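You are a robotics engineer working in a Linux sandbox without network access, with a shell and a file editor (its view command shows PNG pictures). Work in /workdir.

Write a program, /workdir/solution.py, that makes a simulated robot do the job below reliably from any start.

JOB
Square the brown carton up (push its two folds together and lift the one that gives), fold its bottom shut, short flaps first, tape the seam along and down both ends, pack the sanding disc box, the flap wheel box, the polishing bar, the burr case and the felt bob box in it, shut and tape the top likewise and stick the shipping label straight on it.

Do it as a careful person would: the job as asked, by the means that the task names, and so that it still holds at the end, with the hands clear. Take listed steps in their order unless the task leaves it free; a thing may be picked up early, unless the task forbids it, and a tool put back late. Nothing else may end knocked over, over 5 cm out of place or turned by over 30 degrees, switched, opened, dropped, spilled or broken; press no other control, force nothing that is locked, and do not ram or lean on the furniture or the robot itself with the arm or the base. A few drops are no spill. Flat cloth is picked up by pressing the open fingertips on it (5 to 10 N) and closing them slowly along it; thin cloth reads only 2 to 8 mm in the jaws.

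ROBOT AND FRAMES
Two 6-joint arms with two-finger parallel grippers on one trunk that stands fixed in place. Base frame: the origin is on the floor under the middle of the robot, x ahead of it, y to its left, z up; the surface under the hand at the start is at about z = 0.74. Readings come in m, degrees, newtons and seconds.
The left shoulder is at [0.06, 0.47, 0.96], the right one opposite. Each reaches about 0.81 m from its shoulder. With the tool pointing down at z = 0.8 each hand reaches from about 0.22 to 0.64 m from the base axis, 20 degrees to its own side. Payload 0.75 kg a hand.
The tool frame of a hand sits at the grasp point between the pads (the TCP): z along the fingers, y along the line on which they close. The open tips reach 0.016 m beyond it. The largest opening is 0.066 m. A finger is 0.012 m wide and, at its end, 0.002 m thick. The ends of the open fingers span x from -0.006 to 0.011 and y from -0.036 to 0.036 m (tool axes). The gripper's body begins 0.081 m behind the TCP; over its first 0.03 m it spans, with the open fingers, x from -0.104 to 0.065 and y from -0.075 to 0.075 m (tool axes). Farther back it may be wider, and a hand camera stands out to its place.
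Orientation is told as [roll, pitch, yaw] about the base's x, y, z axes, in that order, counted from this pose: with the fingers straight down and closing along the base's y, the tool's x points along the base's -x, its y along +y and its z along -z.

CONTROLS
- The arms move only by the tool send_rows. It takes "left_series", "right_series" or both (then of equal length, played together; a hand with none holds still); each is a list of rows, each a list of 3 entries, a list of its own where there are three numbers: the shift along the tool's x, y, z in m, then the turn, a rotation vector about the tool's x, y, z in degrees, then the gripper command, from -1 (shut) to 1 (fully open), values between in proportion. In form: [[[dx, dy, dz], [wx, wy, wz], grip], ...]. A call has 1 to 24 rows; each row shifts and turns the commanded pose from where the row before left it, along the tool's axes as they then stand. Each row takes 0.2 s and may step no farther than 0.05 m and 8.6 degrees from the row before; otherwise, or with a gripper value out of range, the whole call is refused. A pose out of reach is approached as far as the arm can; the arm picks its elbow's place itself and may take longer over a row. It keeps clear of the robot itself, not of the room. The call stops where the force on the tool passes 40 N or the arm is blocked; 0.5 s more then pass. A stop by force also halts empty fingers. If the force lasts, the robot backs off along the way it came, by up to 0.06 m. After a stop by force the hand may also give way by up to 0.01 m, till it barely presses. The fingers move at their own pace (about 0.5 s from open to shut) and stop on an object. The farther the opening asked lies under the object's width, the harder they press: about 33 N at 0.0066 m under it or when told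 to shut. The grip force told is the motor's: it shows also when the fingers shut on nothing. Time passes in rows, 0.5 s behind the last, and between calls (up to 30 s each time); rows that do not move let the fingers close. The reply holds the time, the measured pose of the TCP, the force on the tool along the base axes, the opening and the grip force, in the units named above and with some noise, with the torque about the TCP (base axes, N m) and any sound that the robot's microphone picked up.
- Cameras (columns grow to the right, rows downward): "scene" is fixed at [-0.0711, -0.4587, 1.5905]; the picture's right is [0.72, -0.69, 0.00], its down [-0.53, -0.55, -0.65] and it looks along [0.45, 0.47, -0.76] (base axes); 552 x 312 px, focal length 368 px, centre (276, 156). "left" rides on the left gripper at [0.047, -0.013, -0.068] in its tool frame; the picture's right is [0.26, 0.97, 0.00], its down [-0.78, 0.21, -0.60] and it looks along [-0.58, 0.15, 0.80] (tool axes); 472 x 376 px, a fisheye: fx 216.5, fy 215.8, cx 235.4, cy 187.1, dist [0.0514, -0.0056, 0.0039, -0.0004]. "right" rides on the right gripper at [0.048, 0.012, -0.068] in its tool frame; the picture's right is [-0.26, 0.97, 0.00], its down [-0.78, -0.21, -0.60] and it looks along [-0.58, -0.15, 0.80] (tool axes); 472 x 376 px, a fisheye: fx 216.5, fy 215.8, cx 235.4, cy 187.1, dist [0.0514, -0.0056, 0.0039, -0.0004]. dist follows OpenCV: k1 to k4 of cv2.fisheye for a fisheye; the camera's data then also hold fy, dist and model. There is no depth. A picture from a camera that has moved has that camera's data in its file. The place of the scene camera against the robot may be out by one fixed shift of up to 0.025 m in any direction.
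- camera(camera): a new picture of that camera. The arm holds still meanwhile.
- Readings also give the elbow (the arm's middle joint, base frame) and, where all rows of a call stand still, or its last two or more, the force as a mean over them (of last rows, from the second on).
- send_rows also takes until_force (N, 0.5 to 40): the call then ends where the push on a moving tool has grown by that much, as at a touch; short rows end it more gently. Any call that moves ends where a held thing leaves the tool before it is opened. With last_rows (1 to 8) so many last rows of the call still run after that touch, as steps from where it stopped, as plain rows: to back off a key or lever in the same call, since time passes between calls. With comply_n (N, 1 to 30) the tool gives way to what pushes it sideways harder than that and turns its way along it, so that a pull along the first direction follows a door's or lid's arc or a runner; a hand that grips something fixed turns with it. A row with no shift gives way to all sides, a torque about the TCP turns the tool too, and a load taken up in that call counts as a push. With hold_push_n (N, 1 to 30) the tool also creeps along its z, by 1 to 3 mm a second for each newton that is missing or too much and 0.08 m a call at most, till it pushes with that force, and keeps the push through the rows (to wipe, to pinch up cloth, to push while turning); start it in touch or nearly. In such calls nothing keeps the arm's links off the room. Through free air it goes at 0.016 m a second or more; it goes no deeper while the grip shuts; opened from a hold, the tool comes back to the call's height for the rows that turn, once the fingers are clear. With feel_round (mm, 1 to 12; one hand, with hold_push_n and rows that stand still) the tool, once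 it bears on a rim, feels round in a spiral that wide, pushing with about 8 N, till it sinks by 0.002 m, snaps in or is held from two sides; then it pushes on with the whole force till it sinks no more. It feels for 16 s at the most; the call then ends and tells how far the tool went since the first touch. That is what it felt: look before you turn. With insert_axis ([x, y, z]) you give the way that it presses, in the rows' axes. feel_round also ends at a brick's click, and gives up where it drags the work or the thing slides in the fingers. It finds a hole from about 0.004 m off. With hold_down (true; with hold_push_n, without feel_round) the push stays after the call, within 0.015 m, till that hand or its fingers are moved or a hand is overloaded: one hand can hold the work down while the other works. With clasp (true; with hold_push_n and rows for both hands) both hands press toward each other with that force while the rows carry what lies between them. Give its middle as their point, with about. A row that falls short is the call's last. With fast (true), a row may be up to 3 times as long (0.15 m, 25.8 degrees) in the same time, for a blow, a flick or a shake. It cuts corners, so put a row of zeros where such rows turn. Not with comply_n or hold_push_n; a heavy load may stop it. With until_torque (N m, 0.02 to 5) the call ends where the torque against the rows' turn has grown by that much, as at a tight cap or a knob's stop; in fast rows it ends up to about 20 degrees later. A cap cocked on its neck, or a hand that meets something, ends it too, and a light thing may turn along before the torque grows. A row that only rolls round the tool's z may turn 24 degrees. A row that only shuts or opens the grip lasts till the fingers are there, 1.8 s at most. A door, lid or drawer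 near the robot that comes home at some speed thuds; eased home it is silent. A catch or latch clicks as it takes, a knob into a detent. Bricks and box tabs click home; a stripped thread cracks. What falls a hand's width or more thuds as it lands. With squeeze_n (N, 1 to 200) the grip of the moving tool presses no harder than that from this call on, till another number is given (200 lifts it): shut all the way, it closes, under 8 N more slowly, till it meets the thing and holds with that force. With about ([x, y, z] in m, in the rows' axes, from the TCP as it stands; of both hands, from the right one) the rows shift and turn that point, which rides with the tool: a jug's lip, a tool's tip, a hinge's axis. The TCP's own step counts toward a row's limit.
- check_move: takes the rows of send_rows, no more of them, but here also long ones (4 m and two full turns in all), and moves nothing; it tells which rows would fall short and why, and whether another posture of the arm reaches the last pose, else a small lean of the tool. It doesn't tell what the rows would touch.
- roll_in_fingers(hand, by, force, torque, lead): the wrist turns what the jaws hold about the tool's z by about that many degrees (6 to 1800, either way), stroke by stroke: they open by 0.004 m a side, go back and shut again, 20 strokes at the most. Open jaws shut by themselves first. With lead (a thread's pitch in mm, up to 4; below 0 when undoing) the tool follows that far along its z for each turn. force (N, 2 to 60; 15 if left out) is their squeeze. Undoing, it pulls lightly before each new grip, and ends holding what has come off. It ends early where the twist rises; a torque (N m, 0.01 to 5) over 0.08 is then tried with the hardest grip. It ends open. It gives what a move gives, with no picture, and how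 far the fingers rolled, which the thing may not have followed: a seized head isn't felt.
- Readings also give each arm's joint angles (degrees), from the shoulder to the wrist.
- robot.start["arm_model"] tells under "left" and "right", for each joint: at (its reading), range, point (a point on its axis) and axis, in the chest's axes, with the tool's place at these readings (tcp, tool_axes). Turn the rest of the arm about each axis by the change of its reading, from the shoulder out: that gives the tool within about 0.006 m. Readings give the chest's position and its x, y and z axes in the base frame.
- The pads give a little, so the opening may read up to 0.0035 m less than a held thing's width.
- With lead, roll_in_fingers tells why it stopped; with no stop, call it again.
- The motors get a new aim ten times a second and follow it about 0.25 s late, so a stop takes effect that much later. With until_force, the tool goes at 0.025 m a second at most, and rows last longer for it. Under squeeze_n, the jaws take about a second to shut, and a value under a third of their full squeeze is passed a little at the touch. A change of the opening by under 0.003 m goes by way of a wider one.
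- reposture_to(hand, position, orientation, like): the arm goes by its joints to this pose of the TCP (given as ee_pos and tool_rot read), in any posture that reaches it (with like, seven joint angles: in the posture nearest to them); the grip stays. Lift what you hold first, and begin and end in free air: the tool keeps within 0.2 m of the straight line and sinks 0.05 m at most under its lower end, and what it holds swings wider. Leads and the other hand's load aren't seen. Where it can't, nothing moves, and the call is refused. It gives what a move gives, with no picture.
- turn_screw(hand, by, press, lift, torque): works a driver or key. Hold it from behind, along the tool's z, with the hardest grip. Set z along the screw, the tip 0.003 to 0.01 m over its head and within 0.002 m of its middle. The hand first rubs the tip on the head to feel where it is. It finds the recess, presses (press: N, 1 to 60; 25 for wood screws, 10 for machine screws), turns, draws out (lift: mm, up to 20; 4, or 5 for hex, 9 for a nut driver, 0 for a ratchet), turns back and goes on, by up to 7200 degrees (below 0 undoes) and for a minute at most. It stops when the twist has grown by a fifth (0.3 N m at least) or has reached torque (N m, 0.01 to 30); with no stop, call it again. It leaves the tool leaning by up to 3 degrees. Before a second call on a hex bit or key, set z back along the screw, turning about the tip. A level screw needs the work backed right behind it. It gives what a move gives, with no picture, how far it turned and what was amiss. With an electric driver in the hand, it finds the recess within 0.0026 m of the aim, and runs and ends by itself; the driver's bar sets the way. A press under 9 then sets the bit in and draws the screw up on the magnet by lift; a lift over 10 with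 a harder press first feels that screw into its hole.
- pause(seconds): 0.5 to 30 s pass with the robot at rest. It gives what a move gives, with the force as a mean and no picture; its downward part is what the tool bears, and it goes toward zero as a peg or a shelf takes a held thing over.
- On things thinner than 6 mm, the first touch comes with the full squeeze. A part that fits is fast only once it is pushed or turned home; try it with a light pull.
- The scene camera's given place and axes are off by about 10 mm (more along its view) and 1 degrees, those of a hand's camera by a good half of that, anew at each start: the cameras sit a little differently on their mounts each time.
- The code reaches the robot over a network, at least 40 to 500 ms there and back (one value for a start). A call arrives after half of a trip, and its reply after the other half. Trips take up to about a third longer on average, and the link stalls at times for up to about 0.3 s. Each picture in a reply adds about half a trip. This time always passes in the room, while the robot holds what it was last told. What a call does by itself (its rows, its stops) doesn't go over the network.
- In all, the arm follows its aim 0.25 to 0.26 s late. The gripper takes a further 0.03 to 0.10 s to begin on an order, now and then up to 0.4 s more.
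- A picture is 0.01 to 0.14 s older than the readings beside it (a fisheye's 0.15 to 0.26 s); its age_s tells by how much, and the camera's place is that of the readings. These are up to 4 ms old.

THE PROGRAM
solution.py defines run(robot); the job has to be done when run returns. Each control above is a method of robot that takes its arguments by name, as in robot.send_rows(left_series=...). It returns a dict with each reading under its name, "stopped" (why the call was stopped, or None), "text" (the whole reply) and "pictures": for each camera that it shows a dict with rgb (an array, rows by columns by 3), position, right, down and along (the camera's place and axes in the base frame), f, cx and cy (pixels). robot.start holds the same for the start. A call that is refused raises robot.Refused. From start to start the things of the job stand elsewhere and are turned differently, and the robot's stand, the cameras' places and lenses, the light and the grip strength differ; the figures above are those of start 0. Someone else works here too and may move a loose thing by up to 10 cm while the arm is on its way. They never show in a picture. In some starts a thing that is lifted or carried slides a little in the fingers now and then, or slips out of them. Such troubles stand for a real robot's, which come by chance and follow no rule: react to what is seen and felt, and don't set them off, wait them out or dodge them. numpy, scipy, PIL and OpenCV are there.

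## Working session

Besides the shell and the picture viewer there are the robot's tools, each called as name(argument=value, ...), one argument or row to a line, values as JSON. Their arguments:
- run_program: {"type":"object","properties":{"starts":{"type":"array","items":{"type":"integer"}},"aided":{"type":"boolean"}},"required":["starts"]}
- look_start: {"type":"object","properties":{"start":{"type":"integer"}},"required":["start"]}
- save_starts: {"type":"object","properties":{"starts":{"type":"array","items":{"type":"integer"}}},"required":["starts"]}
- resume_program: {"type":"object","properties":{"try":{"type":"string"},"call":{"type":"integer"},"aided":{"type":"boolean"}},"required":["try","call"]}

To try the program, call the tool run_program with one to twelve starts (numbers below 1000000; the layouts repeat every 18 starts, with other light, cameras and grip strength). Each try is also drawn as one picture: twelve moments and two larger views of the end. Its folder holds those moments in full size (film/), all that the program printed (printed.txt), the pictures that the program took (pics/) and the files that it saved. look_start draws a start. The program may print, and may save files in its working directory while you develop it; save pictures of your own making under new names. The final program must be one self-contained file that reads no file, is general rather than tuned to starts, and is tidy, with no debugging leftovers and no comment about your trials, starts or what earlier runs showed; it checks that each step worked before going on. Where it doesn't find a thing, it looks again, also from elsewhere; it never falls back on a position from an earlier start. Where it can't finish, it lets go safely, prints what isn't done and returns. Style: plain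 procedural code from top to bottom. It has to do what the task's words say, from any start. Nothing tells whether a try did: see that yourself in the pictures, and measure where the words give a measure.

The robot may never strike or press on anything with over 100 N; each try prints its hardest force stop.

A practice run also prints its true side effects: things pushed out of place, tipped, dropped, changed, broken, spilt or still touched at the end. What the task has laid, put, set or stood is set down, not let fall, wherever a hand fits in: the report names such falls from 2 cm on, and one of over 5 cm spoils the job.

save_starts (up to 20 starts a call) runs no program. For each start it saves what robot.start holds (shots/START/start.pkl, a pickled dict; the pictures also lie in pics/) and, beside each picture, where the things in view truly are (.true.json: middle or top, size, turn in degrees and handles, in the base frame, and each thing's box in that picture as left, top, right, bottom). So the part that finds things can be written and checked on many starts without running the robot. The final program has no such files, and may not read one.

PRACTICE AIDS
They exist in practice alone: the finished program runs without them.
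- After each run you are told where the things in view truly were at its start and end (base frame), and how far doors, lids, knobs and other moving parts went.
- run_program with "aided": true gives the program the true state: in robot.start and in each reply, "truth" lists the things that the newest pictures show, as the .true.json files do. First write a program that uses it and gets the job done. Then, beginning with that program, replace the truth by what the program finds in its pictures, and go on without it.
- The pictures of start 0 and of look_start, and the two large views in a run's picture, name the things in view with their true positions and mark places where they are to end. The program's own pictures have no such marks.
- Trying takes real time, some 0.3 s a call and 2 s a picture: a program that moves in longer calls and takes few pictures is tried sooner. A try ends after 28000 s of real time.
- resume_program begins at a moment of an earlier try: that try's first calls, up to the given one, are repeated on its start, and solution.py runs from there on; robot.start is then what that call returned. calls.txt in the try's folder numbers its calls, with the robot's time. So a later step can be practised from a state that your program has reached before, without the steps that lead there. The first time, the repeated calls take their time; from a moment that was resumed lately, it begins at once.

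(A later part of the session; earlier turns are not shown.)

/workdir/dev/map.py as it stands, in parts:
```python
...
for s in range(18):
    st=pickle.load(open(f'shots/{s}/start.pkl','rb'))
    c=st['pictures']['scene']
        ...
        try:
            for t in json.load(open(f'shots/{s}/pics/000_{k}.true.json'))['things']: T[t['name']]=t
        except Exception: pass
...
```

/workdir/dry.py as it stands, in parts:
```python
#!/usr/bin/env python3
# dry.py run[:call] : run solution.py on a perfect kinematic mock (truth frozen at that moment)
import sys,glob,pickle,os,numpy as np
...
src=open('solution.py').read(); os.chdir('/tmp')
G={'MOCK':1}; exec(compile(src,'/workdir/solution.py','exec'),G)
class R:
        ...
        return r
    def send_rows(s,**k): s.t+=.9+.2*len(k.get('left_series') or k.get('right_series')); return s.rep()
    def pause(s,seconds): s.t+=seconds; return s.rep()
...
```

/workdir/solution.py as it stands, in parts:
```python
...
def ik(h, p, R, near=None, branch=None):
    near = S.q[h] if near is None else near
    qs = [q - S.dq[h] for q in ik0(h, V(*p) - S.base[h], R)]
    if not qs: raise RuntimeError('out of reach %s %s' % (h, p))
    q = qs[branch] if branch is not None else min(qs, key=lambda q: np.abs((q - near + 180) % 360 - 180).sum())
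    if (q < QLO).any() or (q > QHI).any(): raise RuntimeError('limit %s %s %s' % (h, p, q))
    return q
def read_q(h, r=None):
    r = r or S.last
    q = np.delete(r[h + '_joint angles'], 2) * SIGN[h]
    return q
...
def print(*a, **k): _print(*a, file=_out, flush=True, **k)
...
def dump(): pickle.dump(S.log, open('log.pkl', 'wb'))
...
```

View /workdir/view/a.png

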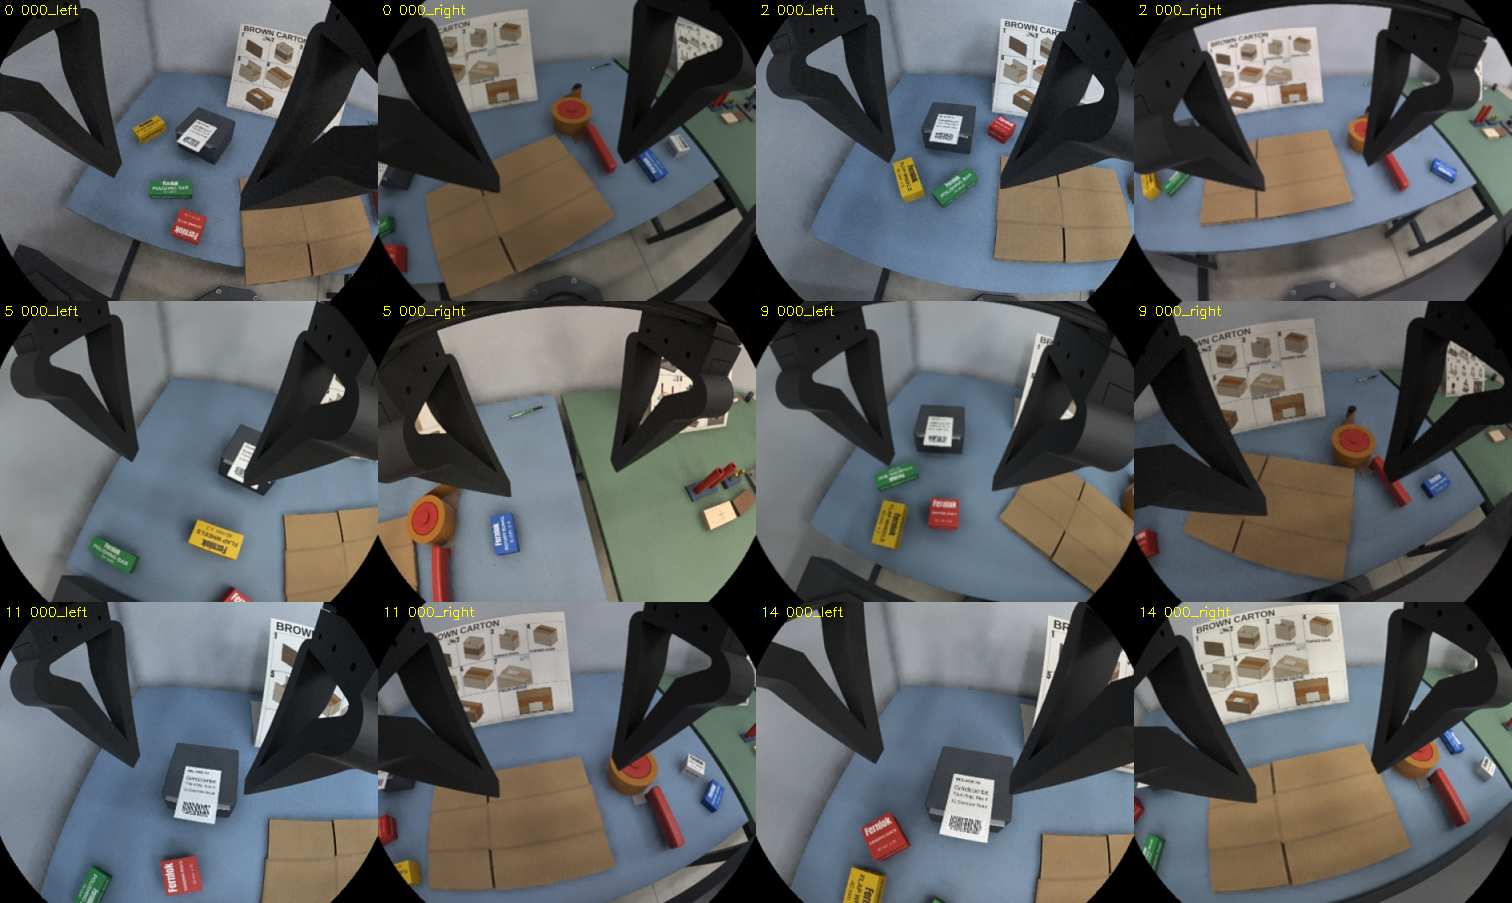

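```bash
mkdir -p /workdir/src && cd /workdir && cat > src/a_motion.py <<'EOF'
"""Makes up a flat carton, packs five things in it, tapes it shut and labels it.

Lengths are in metres and angles in degrees. A pose is a 4 x 4 matrix. The carton's own frame lies at its
middle: x along the seam, y across it, z out through the top.
"""
import math
from types import SimpleNamespace

import cv2
import numpy as np
from scipy import ndimage
from scipy.optimize import differential_evolution

S = SimpleNamespace()           # all that is known of the robot and the room during one run


class Trouble(Exception):
    """A step did not go as it should."""


# ---------------------------------------------------------------- geometry

EX, EY, UP = np.eye(3)
ZERO = np.zeros(3)
TABLE = 0.74


def vec(*values):
    return np.array(values, float)


def norm(v):
    return np.sqrt(np.sum(np.square(v), axis=-1))


def unit(v):
    return v / (norm(v)[..., None] + 1e-12)


def cross(a, b):
    return vec(a[1] * b[2] - a[2] * b[1], a[2] * b[0] - a[0] * b[2], a[0] * b[1] - a[1] * b[0])


def sin(angle):
    return np.sin(np.radians(angle))


def cos(angle):
    return np.cos(np.radians(angle))


def atan(y, x):
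    return np.degrees(np.arctan2(y, x))


def wrap(angle, period=360):
    return (angle + period / 2) % period - period / 2


def grid(xs, ys, zs):
    return np.array([(x, y, z) for x in xs for y in ys for z in zs], float)


def shifted(*offset):
    T = np.eye(4)
    T[:3, 3] = offset[0] if len(offset) == 1 else offset
    return T


def turned(axis, angle=1.0):
    T = np.eye(4)
    T[:3, :3] = cv2.Rodrigues(np.radians(axis * float(angle)))[0]
    return T


def spin(axis, angles):
    """Rotation matrices about the x, y or z axis (0, 1, 2) for an array of angles."""
    R = np.zeros(np.shape(angles) + (3, 3))
    i, j = (axis + 1) % 3, (axis + 2) % 3
    c, s = cos(angles), sin(angles)
    R[..., axis, axis], R[..., i, i], R[..., j, j], R[..., j, i], R[..., i, j] = 1, c, c, s, -s
    return R


def placed(x, y, yaw, z=TABLE):
    return shifted(x, y, z) @ turned(UP, yaw)


def inverse(T):
    return np.linalg.inv(T)


def apply(T, points):
    return points @ T[:3, :3].T + T[:3, 3]


def rotation_of(T):
    return np.degrees(cv2.Rodrigues(T[:3, :3])[0].ravel())


def yaw_of(T):
    return atan(T[1, 0], T[0, 0])


def between(A, B, shares):
    """Poses at these shares of the straight way from A to B."""
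    turn = rotation_of(inverse(A) @ B)
    return [shifted((B[:3, 3] - A[:3, 3]) * t) @ A @ turned(turn, t) for t in shares]


def strides(poses, step, turn):
    """The number of steps that each leg of a run of poses needs."""
    A, B = np.asarray(poses[:-1]), np.asarray(poses[1:])
    angle = np.degrees(np.arccos(np.clip(((A * B)[:, :3, :3].sum((1, 2)) - 1) / 2, -1, 1)))
    return np.maximum(norm((B - A)[:, :3, 3]) / step, angle / turn)


# ---------------------------------------------------------------- the arms

HANDS = ('left', 'right')
OTHER = {'left': 'right', 'right': 'left'}
SIDE = {'left': -1, 'right': 1}
SHOULDER = {'left': vec(0.06, 0.47, 0.96), 'right': vec(0.06, -0.47, 0.96)}
JOINT_SIGN = {'left': vec(-1, 1, 1, -1, 1, -1), 'right': np.ones(6)}
UPPER_ARM, FOREARM, HAND_LENGTH, ELBOW_KINK = 0.3059, 0.3, 0.1997, 11.23
LOWEST = vec(-120, -75, 22, -168, 14, -168)
HIGHEST = vec(120, 66, 165, 168, 120, 168)
STIFFNESS = vec(160, 140, 180, 45, 100, 15)     # N m per radian that a joint lies off its aim
OPEN = 0.066
TIP = 0.016


def links(Q, base):
    """Elbow, wrist and tool axes for joint angles Q."""
    waist = spin(2, Q[..., 0])
    fore = waist @ spin(1, Q[..., 1] + Q[..., 2])
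    elbow = base + UPPER_ARM * (waist @ spin(1, Q[..., 1] + ELBOW_KINK))[..., 2]
    return elbow, elbow + FOREARM * fore[..., 2], fore @ spin(2, Q[..., 3]) @ spin(1, Q[..., 4]) @ spin(2, Q[..., 5])


def tool_pose(Q, base):
    _, wrist, R = links(Q, base)
    T = np.zeros(Q.shape[:-1] + (4, 4))
    T[..., :3, :3], T[..., :3, 3], T[..., 3, 3] = R, wrist + HAND_LENGTH * R[..., 2], 1
    return T


def joints_for(hand, T):
    """Joint angles for tool poses. Out of reach, the elbow angle falls below its range."""
    T = np.asarray(T)
    wrist = T[..., :3, 3] - HAND_LENGTH * T[..., :3, 2] - S.base[hand]
    reach = norm(wrist)
    bend = np.degrees(np.arccos(np.clip((reach ** 2 - UPPER_ARM ** 2 - FOREARM ** 2) / (2 * UPPER_ARM * FOREARM), -1, 1)))
    waist = atan(wrist[..., 1], wrist[..., 0])
    lift = atan(norm(wrist[..., :2]), wrist[..., 2]) - atan(FOREARM * sin(bend), UPPER_ARM + FOREARM * cos(bend))
    M = np.swapaxes(spin(2, waist) @ spin(1, lift + bend), -1, -2) @ T[..., :3, :3]
    short = 1000 * np.maximum(0, reach - UPPER_ARM - FOREARM)
    return np.stack([waist, lift - ELBOW_KINK, bend + ELBOW_KINK - short, atan(M[..., 1, 2], M[..., 0, 2]),
                     atan(norm(M[..., :2, 2]), M[..., 2, 2]), atan(M[..., 2, 1], -M[..., 2, 0])], -1)


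def joint_axes(q):
    """The six axes and a point on each, with the shoulder as origin."""
    elbow, wrist, R = links(q, ZERO)
    across = vec(-sin(q[0]), cos(q[0]), 0)
    axes = [UP, across, across, unit(wrist - elbow), R @ vec(sin(q[5]), cos(q[5]), 0), R[:, 2]]
    return np.array(axes), np.array([ZERO, ZERO, elbow, wrist, wrist, wrist])


def jacobian(q, point):
    """Row i: how a point given in the tool's frame moves per radian of joint i."""
    axes, origins = joint_axes(q)
    return np.cross(axes, apply(tool_pose(q, ZERO), point) - origins)


def own_weight(q):
    """The torques with which the joints bear the arm."""
    axes, origins = joint_axes(q)
    masses = [(origins[2] / 2, 8, 2), ((origins[2] + origins[3]) / 2, 7, 3), (origins[3] + 0.08 * axes[5], 8, 5)]
    return sum(np.cross(axes, at - origins)[:, 2] * weight * (np.arange(6) < n) for at, weight, n in masses)


def misreading(errors, q):
    """True joint angles less their readings."""
    return errors[:6]


def readings(hand):
    return np.delete(S.last[hand + '_joint angles'], 2) * JOINT_SIGN[hand]


def measured_joints(hand):
    q = readings(hand)
    return q + misreading(S.errors[hand], q)


def measured(hand):
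    return tool_pose(measured_joints(hand), S.base[hand])


def meant(hand):
    return tool_pose(S.q[hand], S.base[hand])


def trailing(hand, q):
    """How far the joints stay behind their aims, from friction and the arm's weight."""
    elbow, wrist, R = links(q, ZERO)
    outward = vec(cos(q[0]), sin(q[0]), 0)
    reach = (wrist + 0.1 * R[:, 2]) @ outward
    fore = reach - elbow @ outward
    friction = vec(0.18, 0.37 + 1.7 * reach, 0.32 + 0.5 * fore, 0.12, 0.2, 0.08)
    return S.way[hand] * friction + vec(0, 0.67 - 2.3 * reach, 0.26 - 1.4 * fore, 0, 0, 0) + S.bias[hand]


def aim_for(hand, q, push):
    """The joint aims that hold the arm at q while it bears its load and pushes with that force."""
    torque = jacobian(q, S.contact[hand]) @ push + jacobian(q, S.load[hand][:3]) @ UP * S.load[hand][3]
    return q - misreading(S.errors[hand], q) + trailing(hand, q) + np.degrees(torque / STIFFNESS)


def take_readings_as_aims():
    for hand in HANDS:
        S.aim[hand], S.q[hand] = readings(hand), measured_joints(hand)
        S.way[hand], S.bias[hand], S.push[hand] = np.zeros(6), np.zeros(6), ZERO


def play(paths, push=None, **options):
    """Runs joint paths of equal length. The hands' pushes change evenly along them to the given forces."""
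    before = dict(S.push)
    S.push.update(push or {})
    aims = {hand: [S.aim[hand]] for hand in paths}
    count = len(next(iter(paths.values())))
    for k in range(count):
        goal = {}
        for hand, path in paths.items():
            S.way[hand] = np.clip(S.way[hand] + (path[k] - S.q[hand]) / 0.15, -1, 1)
            S.q[hand] = path[k]
            goal[hand] = aim_for(hand, path[k], before[hand] + (S.push[hand] - before[hand]) * (k + 1) / count)
        legs = [strides(tool_pose(np.array([aims[hand][-1], goal[hand]]), ZERO), 0.048, 8.3)[0] for hand in paths]
        for hand in paths:
            aims[hand] += list(np.linspace(aims[hand][-1], goal[hand], int(max(legs)) + 2)[1:])
    for first in range(0, len(next(iter(aims.values()))) - 1, 24):
        series = {}
        for hand in paths:
            part = np.array(aims[hand][first:first + 25])
            poses = tool_pose(part, ZERO)
            grip = 2 * S.opening[hand] / OPEN - 1
            series[hand + '_series'] = [[D[:3, 3].tolist(), rotation_of(D).tolist(), grip]
                                        for D in inverse(poses[:-1]) @ poses[1:]]
            S.aim[hand] = part[-1]
        S.last = S.robot.send_rows(**series, **options)
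        S.heard += str(S.last.get('heard') or '')
        if S.last['stopped'] or 'out of reach' in S.last['text']:
            take_readings_as_aims()
            raise Trouble('an arm was stopped on its way')


def in_step(ways, step, turn=7.5):
    """Joint paths for hands that pass through their lists of poses together."""
    legs = np.max([strides(way, step, turn) for way in ways.values()], axis=0).astype(int) + 1
    return {hand: joints_for(hand, [T for A, B, n in zip(way, way[1:], legs) for T in between(A, B, np.arange(1, n + 1) / n)])
            for hand, way in ways.items()}


def move(goals, step=0.03, push=None, **options):
    """Takes hands straight to a pose each, or through a list of poses each."""
    paths = in_step({hand: [meant(hand), *np.reshape(goal, (-1, 4, 4))] for hand, goal in goals.items()}, step)
    for hand, path in paths.items():
        jump = np.abs(np.diff(path, axis=0, prepend=[S.q[hand]])).max()
        if jump > 60 or (path < LOWEST - 9).any() or (path > HIGHEST + 4).any():
            raise Trouble('the %s arm cannot go straight to where it is needed' % hand)
    play(paths, push, **options)


def stay(hands, rows=1, push=None, **options):
    play({hand: [S.q[hand]] * rows for hand in hands}, push, **options)


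def set_jaws(hand, opening, **options):
    S.opening[hand] = opening
    stay([hand], 3, **options)


def wait(seconds):
    S.last = S.robot.pause(seconds=seconds)


def learn_lag(hands):
    """In free air: takes what the joints still lack into their later aims."""
    for hand in hands:
        S.bias[hand] = S.bias[hand] + 0.7 * np.clip(S.q[hand] - measured_joints(hand), -1, 1)


# ---------------------------------------------------------------- keeping clear

HAND_BODY = np.vstack([grid([-35, 15], [-75, -38, 0, 38, 75], [-77, -105]), grid([-104, -70], [-21, 21], [-83, -128]),
                       grid([60], [-28, 28], [-68, -90])]) / 1000
ARM_RADIUS = 0.04
ROBOT_PARTS = [(shifted(0, 0, 0.6), vec(0.195, 0.7, 0.243)),
               (shifted(0.05, 0.47, 0.9), vec(0.09, 0.08, 0.1)), (shifted(0.05, -0.47, 0.9), vec(0.09, 0.08, 0.1))]


def hand_points(opening):
    a = opening * 500
    fingers = [grid(xs, [-a - y, a + y], [z]) for xs, y, z in (([-4, 8], 2, 16), ([-12, 12], 10, -4),
                                                               ([-20, 17], 17, -25), ([-32, 27], 29, -55))]
    return np.vstack([np.vstack(fingers) / 1000, HAND_BODY])


def body(hand, Q, points):
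    """Points on the hand (given in the tool's frame) and balls along the arm, with their radii."""
    elbow, wrist, R = links(np.atleast_2d(Q), S.base[hand])
    tool = np.vstack([points, grid([0], [0], [-0.135, -0.165])]) + HAND_LENGTH * UP
    centres = np.concatenate([wrist[:, None] + tool @ R.transpose(0, 2, 1), np.linspace(wrist, elbow, 7, axis=1)], axis=1)
    return centres, np.r_[np.zeros(len(points)), np.full(9, ARM_RADIUS)]


def gaps(centres, radii, blocks):
    """For each set of balls and each block (pose, half sizes): the gap between them."""
    out = []
    for T, half in blocks:
        d = np.abs((centres - T[:3, 3]) @ T[:3, :3]) - half
        out.append((norm(np.maximum(d, 0)) + np.minimum(d.max(-1), 0) - radii).min(-1))
    return np.stack(out, -1)


def gap_between(left, right):
    (a, ra), (b, rb) = left, right
    squares = (a * a).sum(2)[:, :, None] + (b * b).sum(2)[:, None] - 2 * a @ b.transpose(0, 2, 1)
    return (np.sqrt(np.abs(squares)) - ra[:, None] - rb).min((1, 2)) - 0.012


def blocks_but(*names):
    return ROBOT_PARTS + [block for name, blocks in S.blocks.items() if name not in names for block in blocks]


def outline_of(hand):
    return np.vstack([hand_points(S.opening[hand]), S.carried[hand]])


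def way_round(start, goal):
    """Postures of both arms to pass on the way from start to goal, so that they touch nothing."""
    blocks = blocks_but() + [(shifted(0, 0, 0), vec(2, 2, TABLE))]
    points = [outline_of(hand) for hand in HANDS]

    def lack(way):
        Q = np.concatenate([np.linspace(a, b, 4 + int(np.abs((b - a) * WEIGHTS).max() / 2.5)) for a, b in zip(way, way[1:])])
        bodies = [body(hand, Q[:, i], points[i]) for i, hand in enumerate(HANDS)]
        room = np.column_stack([gaps(*bodies[0], blocks), gaps(*bodies[1], blocks), gap_between(*bodies) - 0.015])
        gone = np.r_[0, np.abs(np.diff(Q, axis=0) * WEIGHTS).max((1, 2)).cumsum()][:, None] * 0.001
        return (np.minimum(0.025, np.minimum(room[0] + gone, room[-1] + gone[-1] - gone) - 0.005) - room).max()

    rng = np.random.default_rng(0)
    moving = (start != goal).any(1)[:, None]
    best = lack([start, goal]), [start, goal]
    for k in range(400):
        if best[0] <= 0:
            break
        if k > 100 and k % 2 and len(best[1]) > 2:
            middle = [q + rng.normal(size=q.shape) * 4 / WEIGHTS * moving for q in best[1][1:-1]]
        else:
            shares = [rng.uniform(0, 1, (2, 1))] if k % 3 else [rng.uniform(0, 0.4, (2, 1)), rng.uniform(0.6, 1, (2, 1))]
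            middle = [start + (goal - start) * t + moving * min(1.6, 0.3 + k / 60)
                      * (rng.normal(size=start.shape) * [12, 10, 14, 10, 12, 10] - [0, 20, 0, 0, 0, 0]) for t in shares]
        way = [start] + [np.where(moving, np.clip(q, LOWEST + 8, HIGHEST - 3), q) for q in middle] + [goal]
        best = min(best, (lack(way), way), key=lambda tried: tried[0])
    if best[0] > 0.02:
        raise Trouble('there is no free way for the arms')
    return best[1]


WEIGHTS = vec(1, 1, 0.8, 0.4, 0.4, 0.25)        # roughly how far a degree of each joint moves the hand


def travel(goals):
    """Takes hands through free air to a pose each."""
    start = np.array([S.q[hand] for hand in HANDS])
    goal = np.array([joints_for(hand, goals[hand]) if hand in goals else S.q[hand] for hand in HANDS])
    way, path = way_round(start, goal), []
    for a, b in zip(way, way[1:]):
        poses = tool_pose(np.linspace(a, b, 11), ZERO)
        count = max(10 * strides(poses[:, 0], 0.044, 7.8).max(), 10 * strides(poses[:, 1], 0.044, 7.8).max(), np.abs(b - a).max() / 12)
        path += list(np.linspace(a, b, int(count) + 2)[1:])
    path = np.array(path + [goal])
    play({hand: path[:, i] for i, hand in enumerate(HANDS) if hand in goals})
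    learn_lag(goals)


def begin(robot):
    S.robot, S.last, S.heard = robot, robot.start, ''
    S.base = dict(SHOULDER)
    S.errors = {hand: np.zeros(15) for hand in HANDS}
    S.q, S.aim, S.way, S.bias, S.push = {}, {}, {}, {}, {}
    S.opening = {hand: OPEN for hand in HANDS}
    S.contact = {hand: TIP * UP for hand in HANDS}
    S.load = {hand: np.zeros(4) for hand in HANDS}
    S.carried = {hand: np.zeros((0, 3)) for hand in HANDS}
    S.blocks = {'unseen': [(shifted(0, 0, TABLE), vec(2, 2, 0.09)), (shifted(1, 0, TABLE), vec(0.4, 2, 0.28))]}
    take_readings_as_aims()
EOF
cat > src/x_data.py <<'EOF'
import pickle
LOG = []
def frame(z, x):
    z = unit(z); x = unit(x - z * (x @ z)); T = np.eye(4); T[:3, :3] = np.column_stack([x, cross(z, x), z]); return T
class Tap:
    def __init__(s, robot): s.r = robot; s.start = robot.start
    def __getattr__(s, name):
        def call(**k):
            r = getattr(s.r, name)(**k)
            d = {a: b for a, b in r.items() if a not in ('pictures', 'text')}
            d['pictures'] = {c: {a: b for a, b in p.items() if a != 'rgb'} for c, p in r.get('pictures', {}).items()}
            LOG.append((name, {a: {h: np.array(b) for h, b in getattr(S, a).items()} for a in ('q', 'aim', 'way', 'bias')}, d)); return r
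        return call
def home(h): return shifted(0.32, -0.45 * SIDE[h], 1.0) @ frame(-UP, -EX)
def main():
    travel({h: home(h) for h in HANDS}); S.robot.camera(camera='scene')
    for h in HANDS: S.robot.camera(camera=h)
    travel({h: shifted(0.36, 0.03 - 0.2 * SIDE[h], 1.0) @ frame(-UP, -EX) for h in HANDS})
    T = {}
    for h in HANDS: T.update({t['name']: t for t in S.robot.camera(camera=h)['truth']})
    c = T.get('brown carton'); 
    centre = vec(*c['centre']) + 0.075 * vec(cos(c['yaw']), sin(c['yaw']), 0) if c else vec(0.4, 0.03, 0.745)
    rng = np.random.default_rng(int(S.last['left_joint angles'][0] * 10 + centre[0] * 1e4))
    for h in HANDS:
        views = []
        while len(views) < 22:
            wide = len(views) % 3 == 0
            q = rng.uniform(LOWEST + 8, HIGHEST - 5); q[0] = rng.uniform(15, 85) * SIDE[h]
            T_ = tool_pose(q, S.base[h]); d = apply(inverse(T_), centre) - vec(0.047, 0.012 * SIDE[h], -0.068)
            a = atan(-d[0], d[2]); b = atan(d[1], norm(d[[0, 2]])) + 5 * SIDE[h]
            if not (0.22 < norm(d) < 0.42 and 0 < a < (55 if wide else 30) and abs(b) < (12 if a > 30 else 25)): continue
            if wide and T_[2, 2] < -0.55: continue
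            if apply(T_, vec(0.047, 0, -0.068))[2] < TABLE + 0.5 * norm(d): continue
            if gaps(*body(h, q, hand_points(OPEN)), blocks_but()).min() < 0.03: continue
            views.append(q)
        travel({OTHER[h]: home(OTHER[h])})
        while views:
            q = views.pop(int(np.argmin([np.abs(v - S.q[h]).max() for v in views])))
            travel({h: tool_pose(q, S.base[h])}); S.robot.camera(camera=h)
def run(robot):
    begin(Tap(robot))
    try: main()
    except Exception:
        import traceback; print(traceback.format_exc()[-600:], S.last['text'][:300])
    pickle.dump(LOG, open('log.pkl', 'wb'))
EOF
cat src/a_motion.py src/x_data.py > solution.py
cat > dev/mock0.py <<'EOF'
import sys,pickle,os,json,time,numpy as np
s=int(sys.argv[1]); st=pickle.load(open(f'shots/{s}/start.pkl','rb'))
tr=[t for k in('scene','left','right') for t in json.load(open(f'shots/{s}/pics/000_{k}.true.json'))['things']]
src=open('solution.py').read(); os.chdir('/tmp'); G={}; exec(compile(src,'/workdir/solution.py','exec'),G)
class R:
    start=st; t=0
    def rep(s):
        r=dict(st,stopped=None,text='t:',t=round(s.t,1),truth=tr)
        for h in('left','right'): r[h+'_joint angles']=np.insert(G['S'].q[h]*G['JOINT_SIGN'][h],2,0)
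        return r
    def send_rows(s,**k):
        for ser in k.values():
            for r in ser: assert np.linalg.norm(r[0])<=.05 and np.linalg.norm(r[1])<=8.6,r
        s.t+=.9+.2*len(k.get('left_series') or k.get('right_series')); return s.rep()
    def camera(s,**k): return s.rep()
t=time.time(); r=R(); G['run'](r); print(r.t,time.time()-t)
EOF
python3 dev/mock0.py 3; python3 dev/mock0.py 2
```

```text
142.2 1.9696521759033203
159.4 1.191596269607544
```

run_program(
  starts=[0,1,2,3,4,5,6,7,8,9,10,11],
  aided=true,
)

```text
start 0: the program ran to its end; ended at 166 s after 100 calls; force stops 0; side effects: none; picture: runs/043_start0/film.png
truly, at the start (base frame, m): brown carton middle [0.416, 0.069, 0.742], turned -78.0 degrees; sanding disc box middle [0.366, 0.286, 0.759], turned 85.0 degrees; brown carton inside top [0.375, 0.06, 0.818], turned -78.0 degrees; flap wheel box middle [0.613, 0.482, 0.758], turned -36.0 degrees; polishing bar middle [0.442, 0.352, 0.753], turned -75.0 degrees; burr case middle [0.424, -0.353, 0.751], turned 5.0 degrees; felt bob box middle [0.446, -0.469, 0.757], turned 173.0 degrees; shipping label middle [0.572, 0.32, 0.815], turned -108.0 degrees; brown carton back bottom flap middle [0.363, -0.095, 0.751], turned to 0.0 degrees (shut 90.0, open 0.0); brown carton back wall middle [0.448, -0.077, 0.751], turned to 178.0 degrees (shut 90.0, open 0.0); brown carton front bottom flap middle [0.332, 0.051, 0.742], turned to 0.0 degrees (shut 90.0, open 0.0); brown carton left bottom flap middle [0.328, 0.086, 0.748], turned to 0.0 degrees (shut 90.0, open 0.0); brown carton back top flap middle [0.532, -0.06, 0.751], turned to 0.0 degrees (shut 90.0, open 0.0); brown carton left wall middle [0.409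, 0.104, 0.748], turned to 2.0 degrees (shut 90.0, open 0.0); brown carton left top flap middle [0.49, 0.121, 0.748], turned to 0.0 degrees (shut 90.0, open 0.0); red tape gun middle [0.59, -0.223, 0.769], turned 0.0 degrees
truly, at the end (base frame, m): sanding disc box middle [0.366, 0.286, 0.759], turned 85.0 degrees; brown carton inside top [0.375, 0.06, 0.818], turned -78.0 degrees; flap wheel box middle [0.613, 0.482, 0.758], turned -36.0 degrees; polishing bar middle [0.442, 0.352, 0.753], turned -75.0 degrees; burr case middle [0.424, -0.353, 0.751], turned 5.0 degrees; felt bob box middle [0.446, -0.469, 0.757], turned 173.0 degrees; shipping label middle [0.572, 0.32, 0.815], turned -108.0 degrees; brown carton back bottom flap middle [0.363, -0.095, 0.751], turned to 0.0 degrees (shut 90.0, open 0.0); brown carton right bottom flap middle [0.374, -0.129, 0.744], turned to -0.0 degrees (shut 90.0, open 0.0); brown carton back wall middle [0.448, -0.077, 0.751], turned to 178.0 degrees (shut 90.0, open 0.0); brown carton front bottom flap middle [0.332, 0.051, 0.742], turned to 0.0 degrees (shut 90.0, open 0.0); brown carton left bottom flap middle [0.328, 0.086, 0.748], turned to 0.0 degrees (shut 90.0, open 0.0); brown carton back top flap middle [0.532, -0.06, 0.751], turned to 0.0 degrees (shut 90.0, open 0.0); brown carton left wall middle [0.409, 0.104, 0.748], turned to 2.0 degrees (shut 90.0, open 0.0); red tape gun middle [0.59, -0.223, 0.769], turned 0.0 degrees; label feeder middle [0.608, 0.308, 0.777], turned -108.0 degrees
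truly, parts that move: brown carton back bottom flap turns from 90 (shut) to 0 (open) degrees: 0 at the start, 0 to 0 on the way, 0 at the end; brown carton back wall turns from 90 (shut) to 0 (open) degrees: 178 at the start, 178 to 178 on the way, 178 at the end; brown carton front bottom flap turns from 90 (shut) to 0 (open) degrees: 0 at the start, 0 to 0 on the way, 0 at the end; brown carton left bottom flap turns from 90 (shut) to 0 (open) degrees: 0 at the start, 0 to 0 on the way, 0 at the end; brown carton back top flap turns from 90 (shut) to 0 (open) degrees: 0 at the start, 0 to 0 on the way, 0 at the end; brown carton left wall turns from 90 (shut) to 0 (open) degrees: 2 at the start, 2 to 2 on the way, 2 at the end; brown carton left top flap turns from 90 (shut) to 0 (open) degrees: 0 at the start, 0 to 0 on the way, 0 at the end; brown carton right bottom flap turns from 90 (shut) to 0 (open) degrees: -0 at the start, -0 to -0 on the way, -0 at the end

start 1: the program ran to its end; ended at 130 s after 98 calls; force stops 0; side effects: none; picture: runs/043_start1/film.png
truly, at the start (base frame, m): sanding disc box middle [0.361, 0.27, 0.759], turned -67.0 degrees; brown carton inside top [0.453, 0.1, 0.818], turned -90.0 degrees; flap wheel box middle [0.415, 0.456, 0.758], turned -9.0 degrees; polishing bar middle [0.519, 0.421, 0.753], turned -100.0 degrees; burr case middle [0.491, -0.42, 0.751], turned -97.0 degrees; felt bob box middle [0.598, -0.393, 0.757], turned -30.0 degrees; shipping label middle [0.623, 0.345, 0.815], turned -90.0 degrees; brown carton back bottom flap middle [0.409, -0.05, 0.751], turned to 0.0 degrees (shut 90.0, open 0.0); brown carton back wall middle [0.495, -0.05, 0.751], turned to 178.0 degrees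 (shut 90.0, open 0.0); brown carton left bottom flap middle [0.413, 0.135, 0.748], turned to 0.0 degrees (shut 90.0, open 0.0); brown carton front bottom flap middle [0.409, 0.1, 0.742], turned to 0.0 degrees (shut 90.0, open 0.0); brown carton left wall middle [0.495, 0.135, 0.748], turned to 2.0 degrees (shut 90.0, open 0.0); brown carton back top flap middle [0.581, -0.05, 0.751], turned to 0.0 degrees (shut 90.0, open 0.0); brown carton left top flap middle [0.577, 0.135, 0.748], turned to 0.0 degrees (shut 90.0, open 0.0); brown carton front top flap middle [0.581, 0.1, 0.742], turned to 0.0 degrees (shut 90.0, open 0.0); red tape gun middle [0.513, -0.265, 0.769], turned 0.0 degrees
truly, at the end (base frame, m): sanding disc box middle [0.361, 0.27, 0.759], turned -67.0 degrees; brown carton inside top [0.453, 0.1, 0.818], turned -90.0 degrees; flap wheel box middle [0.415, 0.456, 0.758], turned -9.0 degrees; polishing bar middle [0.519, 0.421, 0.753], turned -100.0 degrees; burr case middle [0.491, -0.42, 0.751], turned -97.0 degrees; felt bob box middle [0.598, -0.393, 0.757], turned -30.0 degrees; shipping label middle [0.623, 0.345, 0.815], turned -90.0 degrees; brown carton right bottom flap middle [0.413, -0.085, 0.744], turned to -0.0 degrees (shut 90.0, open 0.0); brown carton back bottom flap middle [0.409, -0.05, 0.751], turned to 0.0 degrees (shut 90.0, open 0.0); brown carton right wall middle [0.495, -0.085, 0.744], turned to 2.0 degrees (shut 90.0, open 0.0); brown carton back wall middle [0.495, -0.05, 0.751], turned to 178.0 degrees (shut 90.0, open 0.0); red tape gun middle [0.513, -0.265, 0.769], turned 0.0 degrees; brown carton right top flap middle [0.577, -0.085, 0.744], turned to -0.0 degrees (shut 90.0, open 0.0); brown carton back top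 flap middle [0.581, -0.05, 0.751], turned to 0.0 degrees (shut 90.0, open 0.0); brown carton front bottom flap middle [0.409, 0.1, 0.742], turned to 0.0 degrees (shut 90.0, open 0.0); brown carton left bottom flap middle [0.413, 0.135, 0.748], turned to 0.0 degrees (shut 90.0, open 0.0)
truly, parts that move: brown carton back bottom flap turns from 90 (shut) to 0 (open) degrees: 0 at the start, 0 to 0 on the way, 0 at the end; brown carton back wall turns from 90 (shut) to 0 (open) degrees: 178 at the start, 178 to 178 on the way, 178 at the end; brown carton left bottom flap turns from 90 (shut) to 0 (open) degrees: 0 at the start, 0 to 0 on the way, 0 at the end; brown carton front bottom flap turns from 90 (shut) to 0 (open) degrees: 0 at the start, 0 to 0 on the way, 0 at the end; brown carton left wall turns from 90 (shut) to 0 (open) degrees: 2 at the start, 2 to 2 on the way, 2 at the end; brown carton back top flap turns from 90 (shut) to 0 (open) degrees: 0 at the start, 0 to 0 on the way, 0 at the end; brown carton left top flap turns from 90 (shut) to 0 (open) degrees: 0 at the start, 0 to 0 on the way, 0 at the end; brown carton front top flap turns from 90 (shut) to 0 (open) degrees: 0 at the start, 0 to 0 on the way, 0 at the end

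start 2: the program ran to its end; ended at 166 s after 100 calls; force stops 0; side effects: none; picture: runs/043_start2/film.png
truly, at the start (base frame, m): sanding disc box middle [0.699, 0.207, 0.759], turned -122.0 degrees; brown carton inside top [0.453, 0.1, 0.818], turned -90.0 degrees; flap wheel box middle [0.505, 0.411, 0.758], turned -146.0 degrees; polishing bar middle [0.509, 0.304, 0.753], turned -40.0 degrees; burr case middle [0.384, -0.454, 0.751], turned 40.0 degrees; felt bob box middle [0.563, -0.44, 0.757], turned -24.0 degrees; shipping label middle [0.623, 0.345, 0.815], turned -90.0 degrees; brown carton back bottom flap middle [0.409, -0.05, 0.751], turned to 0.0 degrees (shut 90.0, open 0.0); brown carton left bottom flap middle [0.413, 0.135, 0.748], turned to 0.0 degrees (shut 90.0, open 0.0); brown carton left wall middle [0.495, 0.135, 0.748], turned to 2.0 degrees (shut 90.0, open 0.0); brown carton front bottom flap middle [0.409, 0.1, 0.742], turned to 0.0 degrees (shut 90.0, open 0.0); brown carton back wall middle [0.495, -0.05, 0.751], turned to 178.0 degrees (shut 90.0, open 0.0); brown carton left top flap middle [0.577, 0.135, 0.748], turned to 0.0 degrees (shut 90.0, open 0.0); label feeder middle [0.661, 0.345, 0.777], turned -90.0 degrees; brown carton front top flap middle [0.581, 0.1, 0.742], turned to 0.0 degrees (shut 90.0, open 0.0); brown carton back top flap middle [0.581, -0.05, 0.751], turned to 0.0 degrees (shut 90.0, open 0.0)
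truly, at the end (base frame, m): sanding disc box middle [0.699, 0.207, 0.759], turned -122.0 degrees; brown carton inside top [0.453, 0.1, 0.818], turned -90.0 degrees; flap wheel box middle [0.505, 0.411, 0.758], turned -146.0 degrees; polishing bar middle [0.509, 0.304, 0.753], turned -40.0 degrees; burr case middle [0.384, -0.454, 0.751], turned 40.0 degrees; felt bob box middle [0.563, -0.44, 0.757], turned -24.0 degrees; shipping label middle [0.623, 0.345, 0.815], turned -90.0 degrees; brown carton right bottom flap middle [0.413, -0.085, 0.744], turned to -0.0 degrees (shut 90.0, open 0.0); brown carton back bottom flap middle [0.409, -0.05, 0.751], turned to 0.0 degrees (shut 90.0, open 0.0); brown carton right wall middle [0.495, -0.085, 0.744], turned to 2.0 degrees (shut 90.0, open 0.0); brown carton back wall middle [0.495, -0.05, 0.751], turned to 178.0 degrees (shut 90.0, open 0.0); red tape gun middle [0.514, -0.265, 0.769], turned 0.0 degrees; brown carton back top flap middle [0.581, -0.05, 0.751], turned to 0.0 degrees (shut 90.0, open 0.0); brown carton front bottom flap middle [0.409, 0.1, 0.742], turned to 0.0 degrees (shut 90.0, open 0.0); brown carton left bottom flap middle [0.413, 0.135, 0.748], turned to 0.0 degrees (shut 90.0, open 0.0); brown carton left wall middle [0.495, 0.135, 0.748], turned to 2.0 degrees (shut 90.0, open 0.0)
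truly, parts that move: brown carton back bottom flap turns from 90 (shut) to 0 (open) degrees: 0 at the start, 0 to 0 on the way, 0 at the end; brown carton left bottom flap turns from 90 (shut) to 0 (open) degrees: 0 at the start, 0 to 0 on the way, 0 at the end; brown carton left wall turns from 90 (shut) to 0 (open) degrees: 2 at the start, 2 to 2 on the way, 2 at the end; brown carton front bottom flap turns from 90 (shut) to 0 (open) degrees: 0 at the start, 0 to 0 on the way, 0 at the end; brown carton back wall turns from 90 (shut) to 0 (open) degrees: 178 at the start, 178 to 178 on the way, 178 at the end; brown carton left top flap turns from 90 (shut) to 0 (open) degrees: 0 at the start, 0 to 0 on the way, 0 at the end; brown carton front top flap turns from 90 (shut) to 0 (open) degrees: 0 at the start, 0 to 0 on the way, 0 at the end; brown carton back top flap turns from 90 (shut) to 0 (open) degrees: 0 at the start, 0 to 0 on the way, 0 at the end

start 3: the program ran to its end; ended at 168 s after 100 calls; force stops 0; side effects: none; picture: runs/043_start3/film.png
truly, at the start (base frame, m): brown carton middle [0.316, 0.054, 0.742], turned -73.0 degrees; sanding disc box middle [0.608, 0.221, 0.759], turned 14.0 degrees; brown carton inside top [0.276, 0.042, 0.818], turned -73.0 degrees; flap wheel box middle [0.385, 0.429, 0.758], turned 79.0 degrees; polishing bar middle [0.412, 0.289, 0.753], turned -106.0 degrees; burr case middle [0.431, -0.4, 0.751], turned -46.0 degrees; felt bob box middle [0.302, -0.423, 0.757], turned 90.0 degrees; shipping label middle [0.552, 0.386, 0.815], turned -120.0 degrees; brown carton back wall middle [0.36, -0.089, 0.751], turned to 178.0 degrees (shut 90.0, open 0.0); brown carton back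 bottom flap middle [0.278, -0.114, 0.751], turned to 0.0 degrees (shut 90.0, open 0.0); brown carton back top flap middle [0.443, -0.064, 0.751], turned to 0.0 degrees (shut 90.0, open 0.0); brown carton front bottom flap middle [0.234, 0.029, 0.742], turned to 0.0 degrees (shut 90.0, open 0.0); brown carton left wall middle [0.306, 0.088, 0.748], turned to 2.0 degrees (shut 90.0, open 0.0); brown carton front top flap middle [0.399, 0.08, 0.742], turned to 0.0 degrees (shut 90.0, open 0.0); red tape gun middle [0.476, -0.228, 0.769], turned 11.0 degrees; brown carton left bottom flap middle [0.227, 0.064, 0.748], turned to 0.0 degrees (shut 90.0, open 0.0)
truly, at the end (base frame, m): brown carton middle [0.316, 0.054, 0.742], turned -73.0 degrees; sanding disc box middle [0.608, 0.221, 0.759], turned 14.0 degrees; brown carton inside top [0.276, 0.042, 0.818], turned -73.0 degrees; flap wheel box middle [0.385, 0.429, 0.758], turned 79.0 degrees; polishing bar middle [0.412, 0.289, 0.753], turned -106.0 degrees; burr case middle [0.431, -0.4, 0.751], turned -46.0 degrees; felt bob box middle [0.302, -0.423, 0.757], turned 90.0 degrees; shipping label middle [0.552, 0.386, 0.815], turned -120.0 degrees; brown carton left bottom flap middle [0.227, 0.064, 0.748], turned to 0.0 degrees (shut 90.0, open 0.0); brown carton left wall middle [0.306, 0.088, 0.748], turned to 2.0 degrees (shut 90.0, open 0.0); brown carton front bottom flap middle [0.234, 0.029, 0.742], turned to 0.0 degrees (shut 90.0, open 0.0); brown carton left top flap middle [0.385, 0.112, 0.748], turned to 0.0 degrees (shut 90.0, open 0.0); brown carton front top flap middle [0.399, 0.08, 0.742], turned to 0.0 degrees (shut 90.0, open 0.0); brown carton back bottom flap middle [0.278, -0.114, 0.751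], turned to 0.0 degrees (shut 90.0, open 0.0); brown carton back wall middle [0.36, -0.089, 0.751], turned to 178.0 degrees (shut 90.0, open 0.0); brown carton back top flap middle [0.443, -0.064, 0.751], turned to 0.0 degrees (shut 90.0, open 0.0)
truly, parts that move: brown carton back wall turns from 90 (shut) to 0 (open) degrees: 178 at the start, 178 to 178 on the way, 178 at the end; brown carton back bottom flap turns from 90 (shut) to 0 (open) degrees: 0 at the start, 0 to 0 on the way, 0 at the end; brown carton back top flap turns from 90 (shut) to 0 (open) degrees: 0 at the start, 0 to 0 on the way, 0 at the end; brown carton front bottom flap turns from 90 (shut) to 0 (open) degrees: 0 at the start, 0 to 0 on the way, 0 at the end; brown carton left wall turns from 90 (shut) to 0 (open) degrees: 2 at the start, 2 to 2 on the way, 2 at the end; brown carton front top flap turns from 90 (shut) to 0 (open) degrees: 0 at the start, 0 to 0 on the way, 0 at the end; brown carton left bottom flap turns from 90 (shut) to 0 (open) degrees: 0 at the start, 0 to 0 on the way, 0 at the end; brown carton left top flap turns from 90 (shut) to 0 (open) degrees: 0 at the start, 0 to 0 on the way, 0 at the end

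start 4: the program ran to its end; ended at 188 s after 101 calls; force stops 0; side effects: none; picture: runs/043_start4/film.png
truly, at the start (base frame, m): brown carton middle [0.354, 0.065, 0.742], turned -89.0 degrees; sanding disc box middle [0.634, 0.216, 0.759], turned -54.0 degrees; brown carton inside top [0.312, 0.064, 0.818], turned -89.0 degrees; flap wheel box middle [0.424, 0.462, 0.758], turned 178.0 degrees; polishing bar middle [0.556, 0.298, 0.753], turned -2.0 degrees; burr case middle [0.477, -0.419, 0.751], turned -56.0 degrees; felt bob box middle [0.363, -0.397, 0.757], turned -36.0 degrees; shipping label middle [0.595, 0.429, 0.815], turned -95.0 degrees; brown carton left top flap middle [0.436, 0.102, 0.748], turned to 0.0 degrees (shut 90.0, open 0.0); brown carton left wall middle [0.354, 0.1, 0.748], turned to 2.0 degrees (shut 90.0, open 0.0); brown carton back bottom flap middle [0.271, -0.087, 0.751], turned to 0.0 degrees (shut 90.0, open 0.0); brown carton back wall middle [0.358, -0.085, 0.751], turned to 178.0 degrees (shut 90.0, open 0.0); brown carton front top flap middle [0.441, 0.067, 0.742], turned to 0.0 degrees (shut 90.0, open 0.0); brown carton right wall middle [0.358, -0.12, 0.744], turned to 2.0 degrees (shut 90.0, open 0.0); brown carton left bottom flap middle [0.271, 0.098, 0.748], turned to 0.0 degrees (shut 90.0, open 0.0); brown carton front bottom flap middle [0.268, 0.063, 0.742], turned to 0.0 degrees (shut 90.0, open 0.0)
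truly, at the end (base frame, m): brown carton middle [0.354, 0.065, 0.742], turned -89.0 degrees; sanding disc box middle [0.634, 0.216, 0.759], turned -54.0 degrees; brown carton inside top [0.312, 0.064, 0.818], turned -89.0 degrees; flap wheel box middle [0.424, 0.462, 0.758], turned 178.0 degrees; polishing bar middle [0.556, 0.298, 0.753], turned -2.0 degrees; burr case middle [0.477, -0.419, 0.751], turned -56.0 degrees; felt bob box middle [0.363, -0.397, 0.757], turned -36.0 degrees; shipping label middle [0.595, 0.429, 0.815], turned -95.0 degrees; brown carton back bottom flap middle [0.271, -0.087, 0.751], turned to 0.0 degrees (shut 90.0, open 0.0); brown carton back wall middle [0.358, -0.085, 0.751], turned to 178.0 degrees (shut 90.0, open 0.0); brown carton right wall middle [0.358, -0.12, 0.744], turned to 2.0 degrees (shut 90.0, open 0.0); brown carton front bottom flap middle [0.268, 0.063, 0.742], turned to 0.0 degrees (shut 90.0, open 0.0); brown carton left bottom flap middle [0.271, 0.098, 0.748], turned to 0.0 degrees (shut 90.0, open 0.0); brown carton back top flap middle [0.444, -0.083, 0.751], turned to 0.0 degrees (shut 90.0, open 0.0); brown carton left wall middle [0.354, 0.1, 0.748], turned to 2.0 degrees (shut 90.0, open 0.0); brown carton front top flap middle [0.441, 0.067, 0.742], turned to 0.0 degrees (shut 90.0, open 0.0)
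truly, parts that move: brown carton left top flap turns from 90 (shut) to 0 (open) degrees: 0 at the start, 0 to 0 on the way, 0 at the end; brown carton left wall turns from 90 (shut) to 0 (open) degrees: 2 at the start, 2 to 2 on the way, 2 at the end; brown carton back bottom flap turns from 90 (shut) to 0 (open) degrees: 0 at the start, 0 to 0 on the way, 0 at the end; brown carton back wall turns from 90 (shut) to 0 (open) degrees: 178 at the start, 178 to 178 on the way, 178 at the end; brown carton front top flap turns from 90 (shut) to 0 (open) degrees: 0 at the start, 0 to 0 on the way, 0 at the end; brown carton right wall turns from 90 (shut) to 0 (open) degrees: 2 at the start, 2 to 2 on the way, 2 at the end; brown carton left bottom flap turns from 90 (shut) to 0 (open) degrees: 0 at the start, 0 to 0 on the way, 0 at the end; brown carton front bottom flap turns from 90 (shut) to 0 (open) degrees: 0 at the start, 0 to 0 on the way, 0 at the end

start 5: the program ran to its end; ended at 129 s after 98 calls; force stops 0; side effects: none; picture: runs/043_start5/film.png
truly, at the start (base frame, m): brown carton middle [0.314, 0.129, 0.742], turned -80.0 degrees; sanding disc box middle [0.217, 0.325, 0.759], turned -117.0 degrees; brown carton inside top [0.273, 0.121, 0.818], turned -80.0 degrees; flap wheel box middle [0.332, 0.39, 0.758], turned 84.0 degrees; polishing bar middle [0.242, 0.57, 0.753], turned -93.0 degrees; burr case middle [0.422, -0.354, 0.751], turned 5.0 degrees; felt bob box middle [0.224, -0.393, 0.757], turned -86.0 degrees; shipping label middle [0.479, 0.358, 0.815], turned -105.0 degrees; label feeder middle [0.516, 0.348, 0.777], turned -105.0 degrees; brown carton left top flap middle [0.389, 0.178, 0.748],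 turned to 0.0 degrees (shut 90.0, open 0.0); red tape gun middle [0.42, -0.195, 0.769], turned 2.0 degrees; brown carton left wall middle [0.308, 0.163, 0.748], turned to 2.0 degrees (shut 90.0, open 0.0); brown carton front top flap middle [0.399, 0.144, 0.742], turned to 0.0 degrees (shut 90.0, open 0.0); brown carton left bottom flap middle [0.227, 0.149, 0.748], turned to 0.0 degrees (shut 90.0, open 0.0); depth sleeve middle [0.415, -0.82, 0.797], turned -90.0 degrees; brown carton front bottom flap middle [0.229, 0.113, 0.742], turned to 0.0 degrees (shut 90.0, open 0.0)
truly, at the end (base frame, m): sanding disc box middle [0.217, 0.325, 0.759], turned -117.0 degrees; brown carton inside top [0.273, 0.121, 0.818], turned -80.0 degrees; flap wheel box middle [0.332, 0.39, 0.758], turned 84.0 degrees; polishing bar middle [0.242, 0.57, 0.753], turned -93.0 degrees; burr case middle [0.422, -0.354, 0.751], turned 5.0 degrees; felt bob box middle [0.224, -0.393, 0.757], turned -86.0 degrees; shipping label middle [0.479, 0.358, 0.815], turned -105.0 degrees; red tape gun middle [0.42, -0.195, 0.769], turned 2.0 degrees; brown carton back bottom flap middle [0.256, -0.034, 0.751], turned to 0.0 degrees (shut 90.0, open 0.0); brown carton back wall middle [0.341, -0.019, 0.751], turned to 178.0 degrees (shut 90.0, open 0.0); brown carton back top flap middle [0.426, -0.004, 0.751], turned to 0.0 degrees (shut 90.0, open 0.0); label feeder middle [0.516, 0.348, 0.777], turned -105.0 degrees; brown carton front bottom flap middle [0.229, 0.113, 0.742], turned to 0.0 degrees (shut 90.0, open 0.0); brown carton left bottom flap middle [0.227, 0.149, 0.748], turned to 0.0 degrees (shut 90.0, open 0.0); brown carton left wall middle [0.308, 0.163, 0.748], turned to 2.0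 degrees (shut 90.0, open 0.0); brown carton front top flap middle [0.399, 0.144, 0.742], turned to 0.0 degrees (shut 90.0, open 0.0)
truly, parts that move: brown carton left top flap turns from 90 (shut) to 0 (open) degrees: 0 at the start, 0 to 0 on the way, 0 at the end; brown carton left wall turns from 90 (shut) to 0 (open) degrees: 2 at the start, 2 to 2 on the way, 2 at the end; brown carton front top flap turns from 90 (shut) to 0 (open) degrees: 0 at the start, 0 to 0 on the way, 0 at the end; brown carton left bottom flap turns from 90 (shut) to 0 (open) degrees: 0 at the start, 0 to 0 on the way, 0 at the end; brown carton front bottom flap turns from 90 (shut) to 0 (open) degrees: 0 at the start, 0 to 0 on the way, 0 at the end; brown carton right wall turns from 90 (shut) to 0 (open) degrees: 2 at the start, 2 to 2 on the way, 2 at the end; brown carton right bottom flap turns from 90 (shut) to 0 (open) degrees: -0 at the start, -0 to -0 on the way, -0 at the end; brown carton back wall turns from 90 (shut) to 0 (open) degrees: 178 at the start, 178 to 178 on the way, 178 at the end

start 6: the program ran to its end; ended at 153 s after 100 calls; force stops 0; side effects: none; picture: runs/043_start6/film.png
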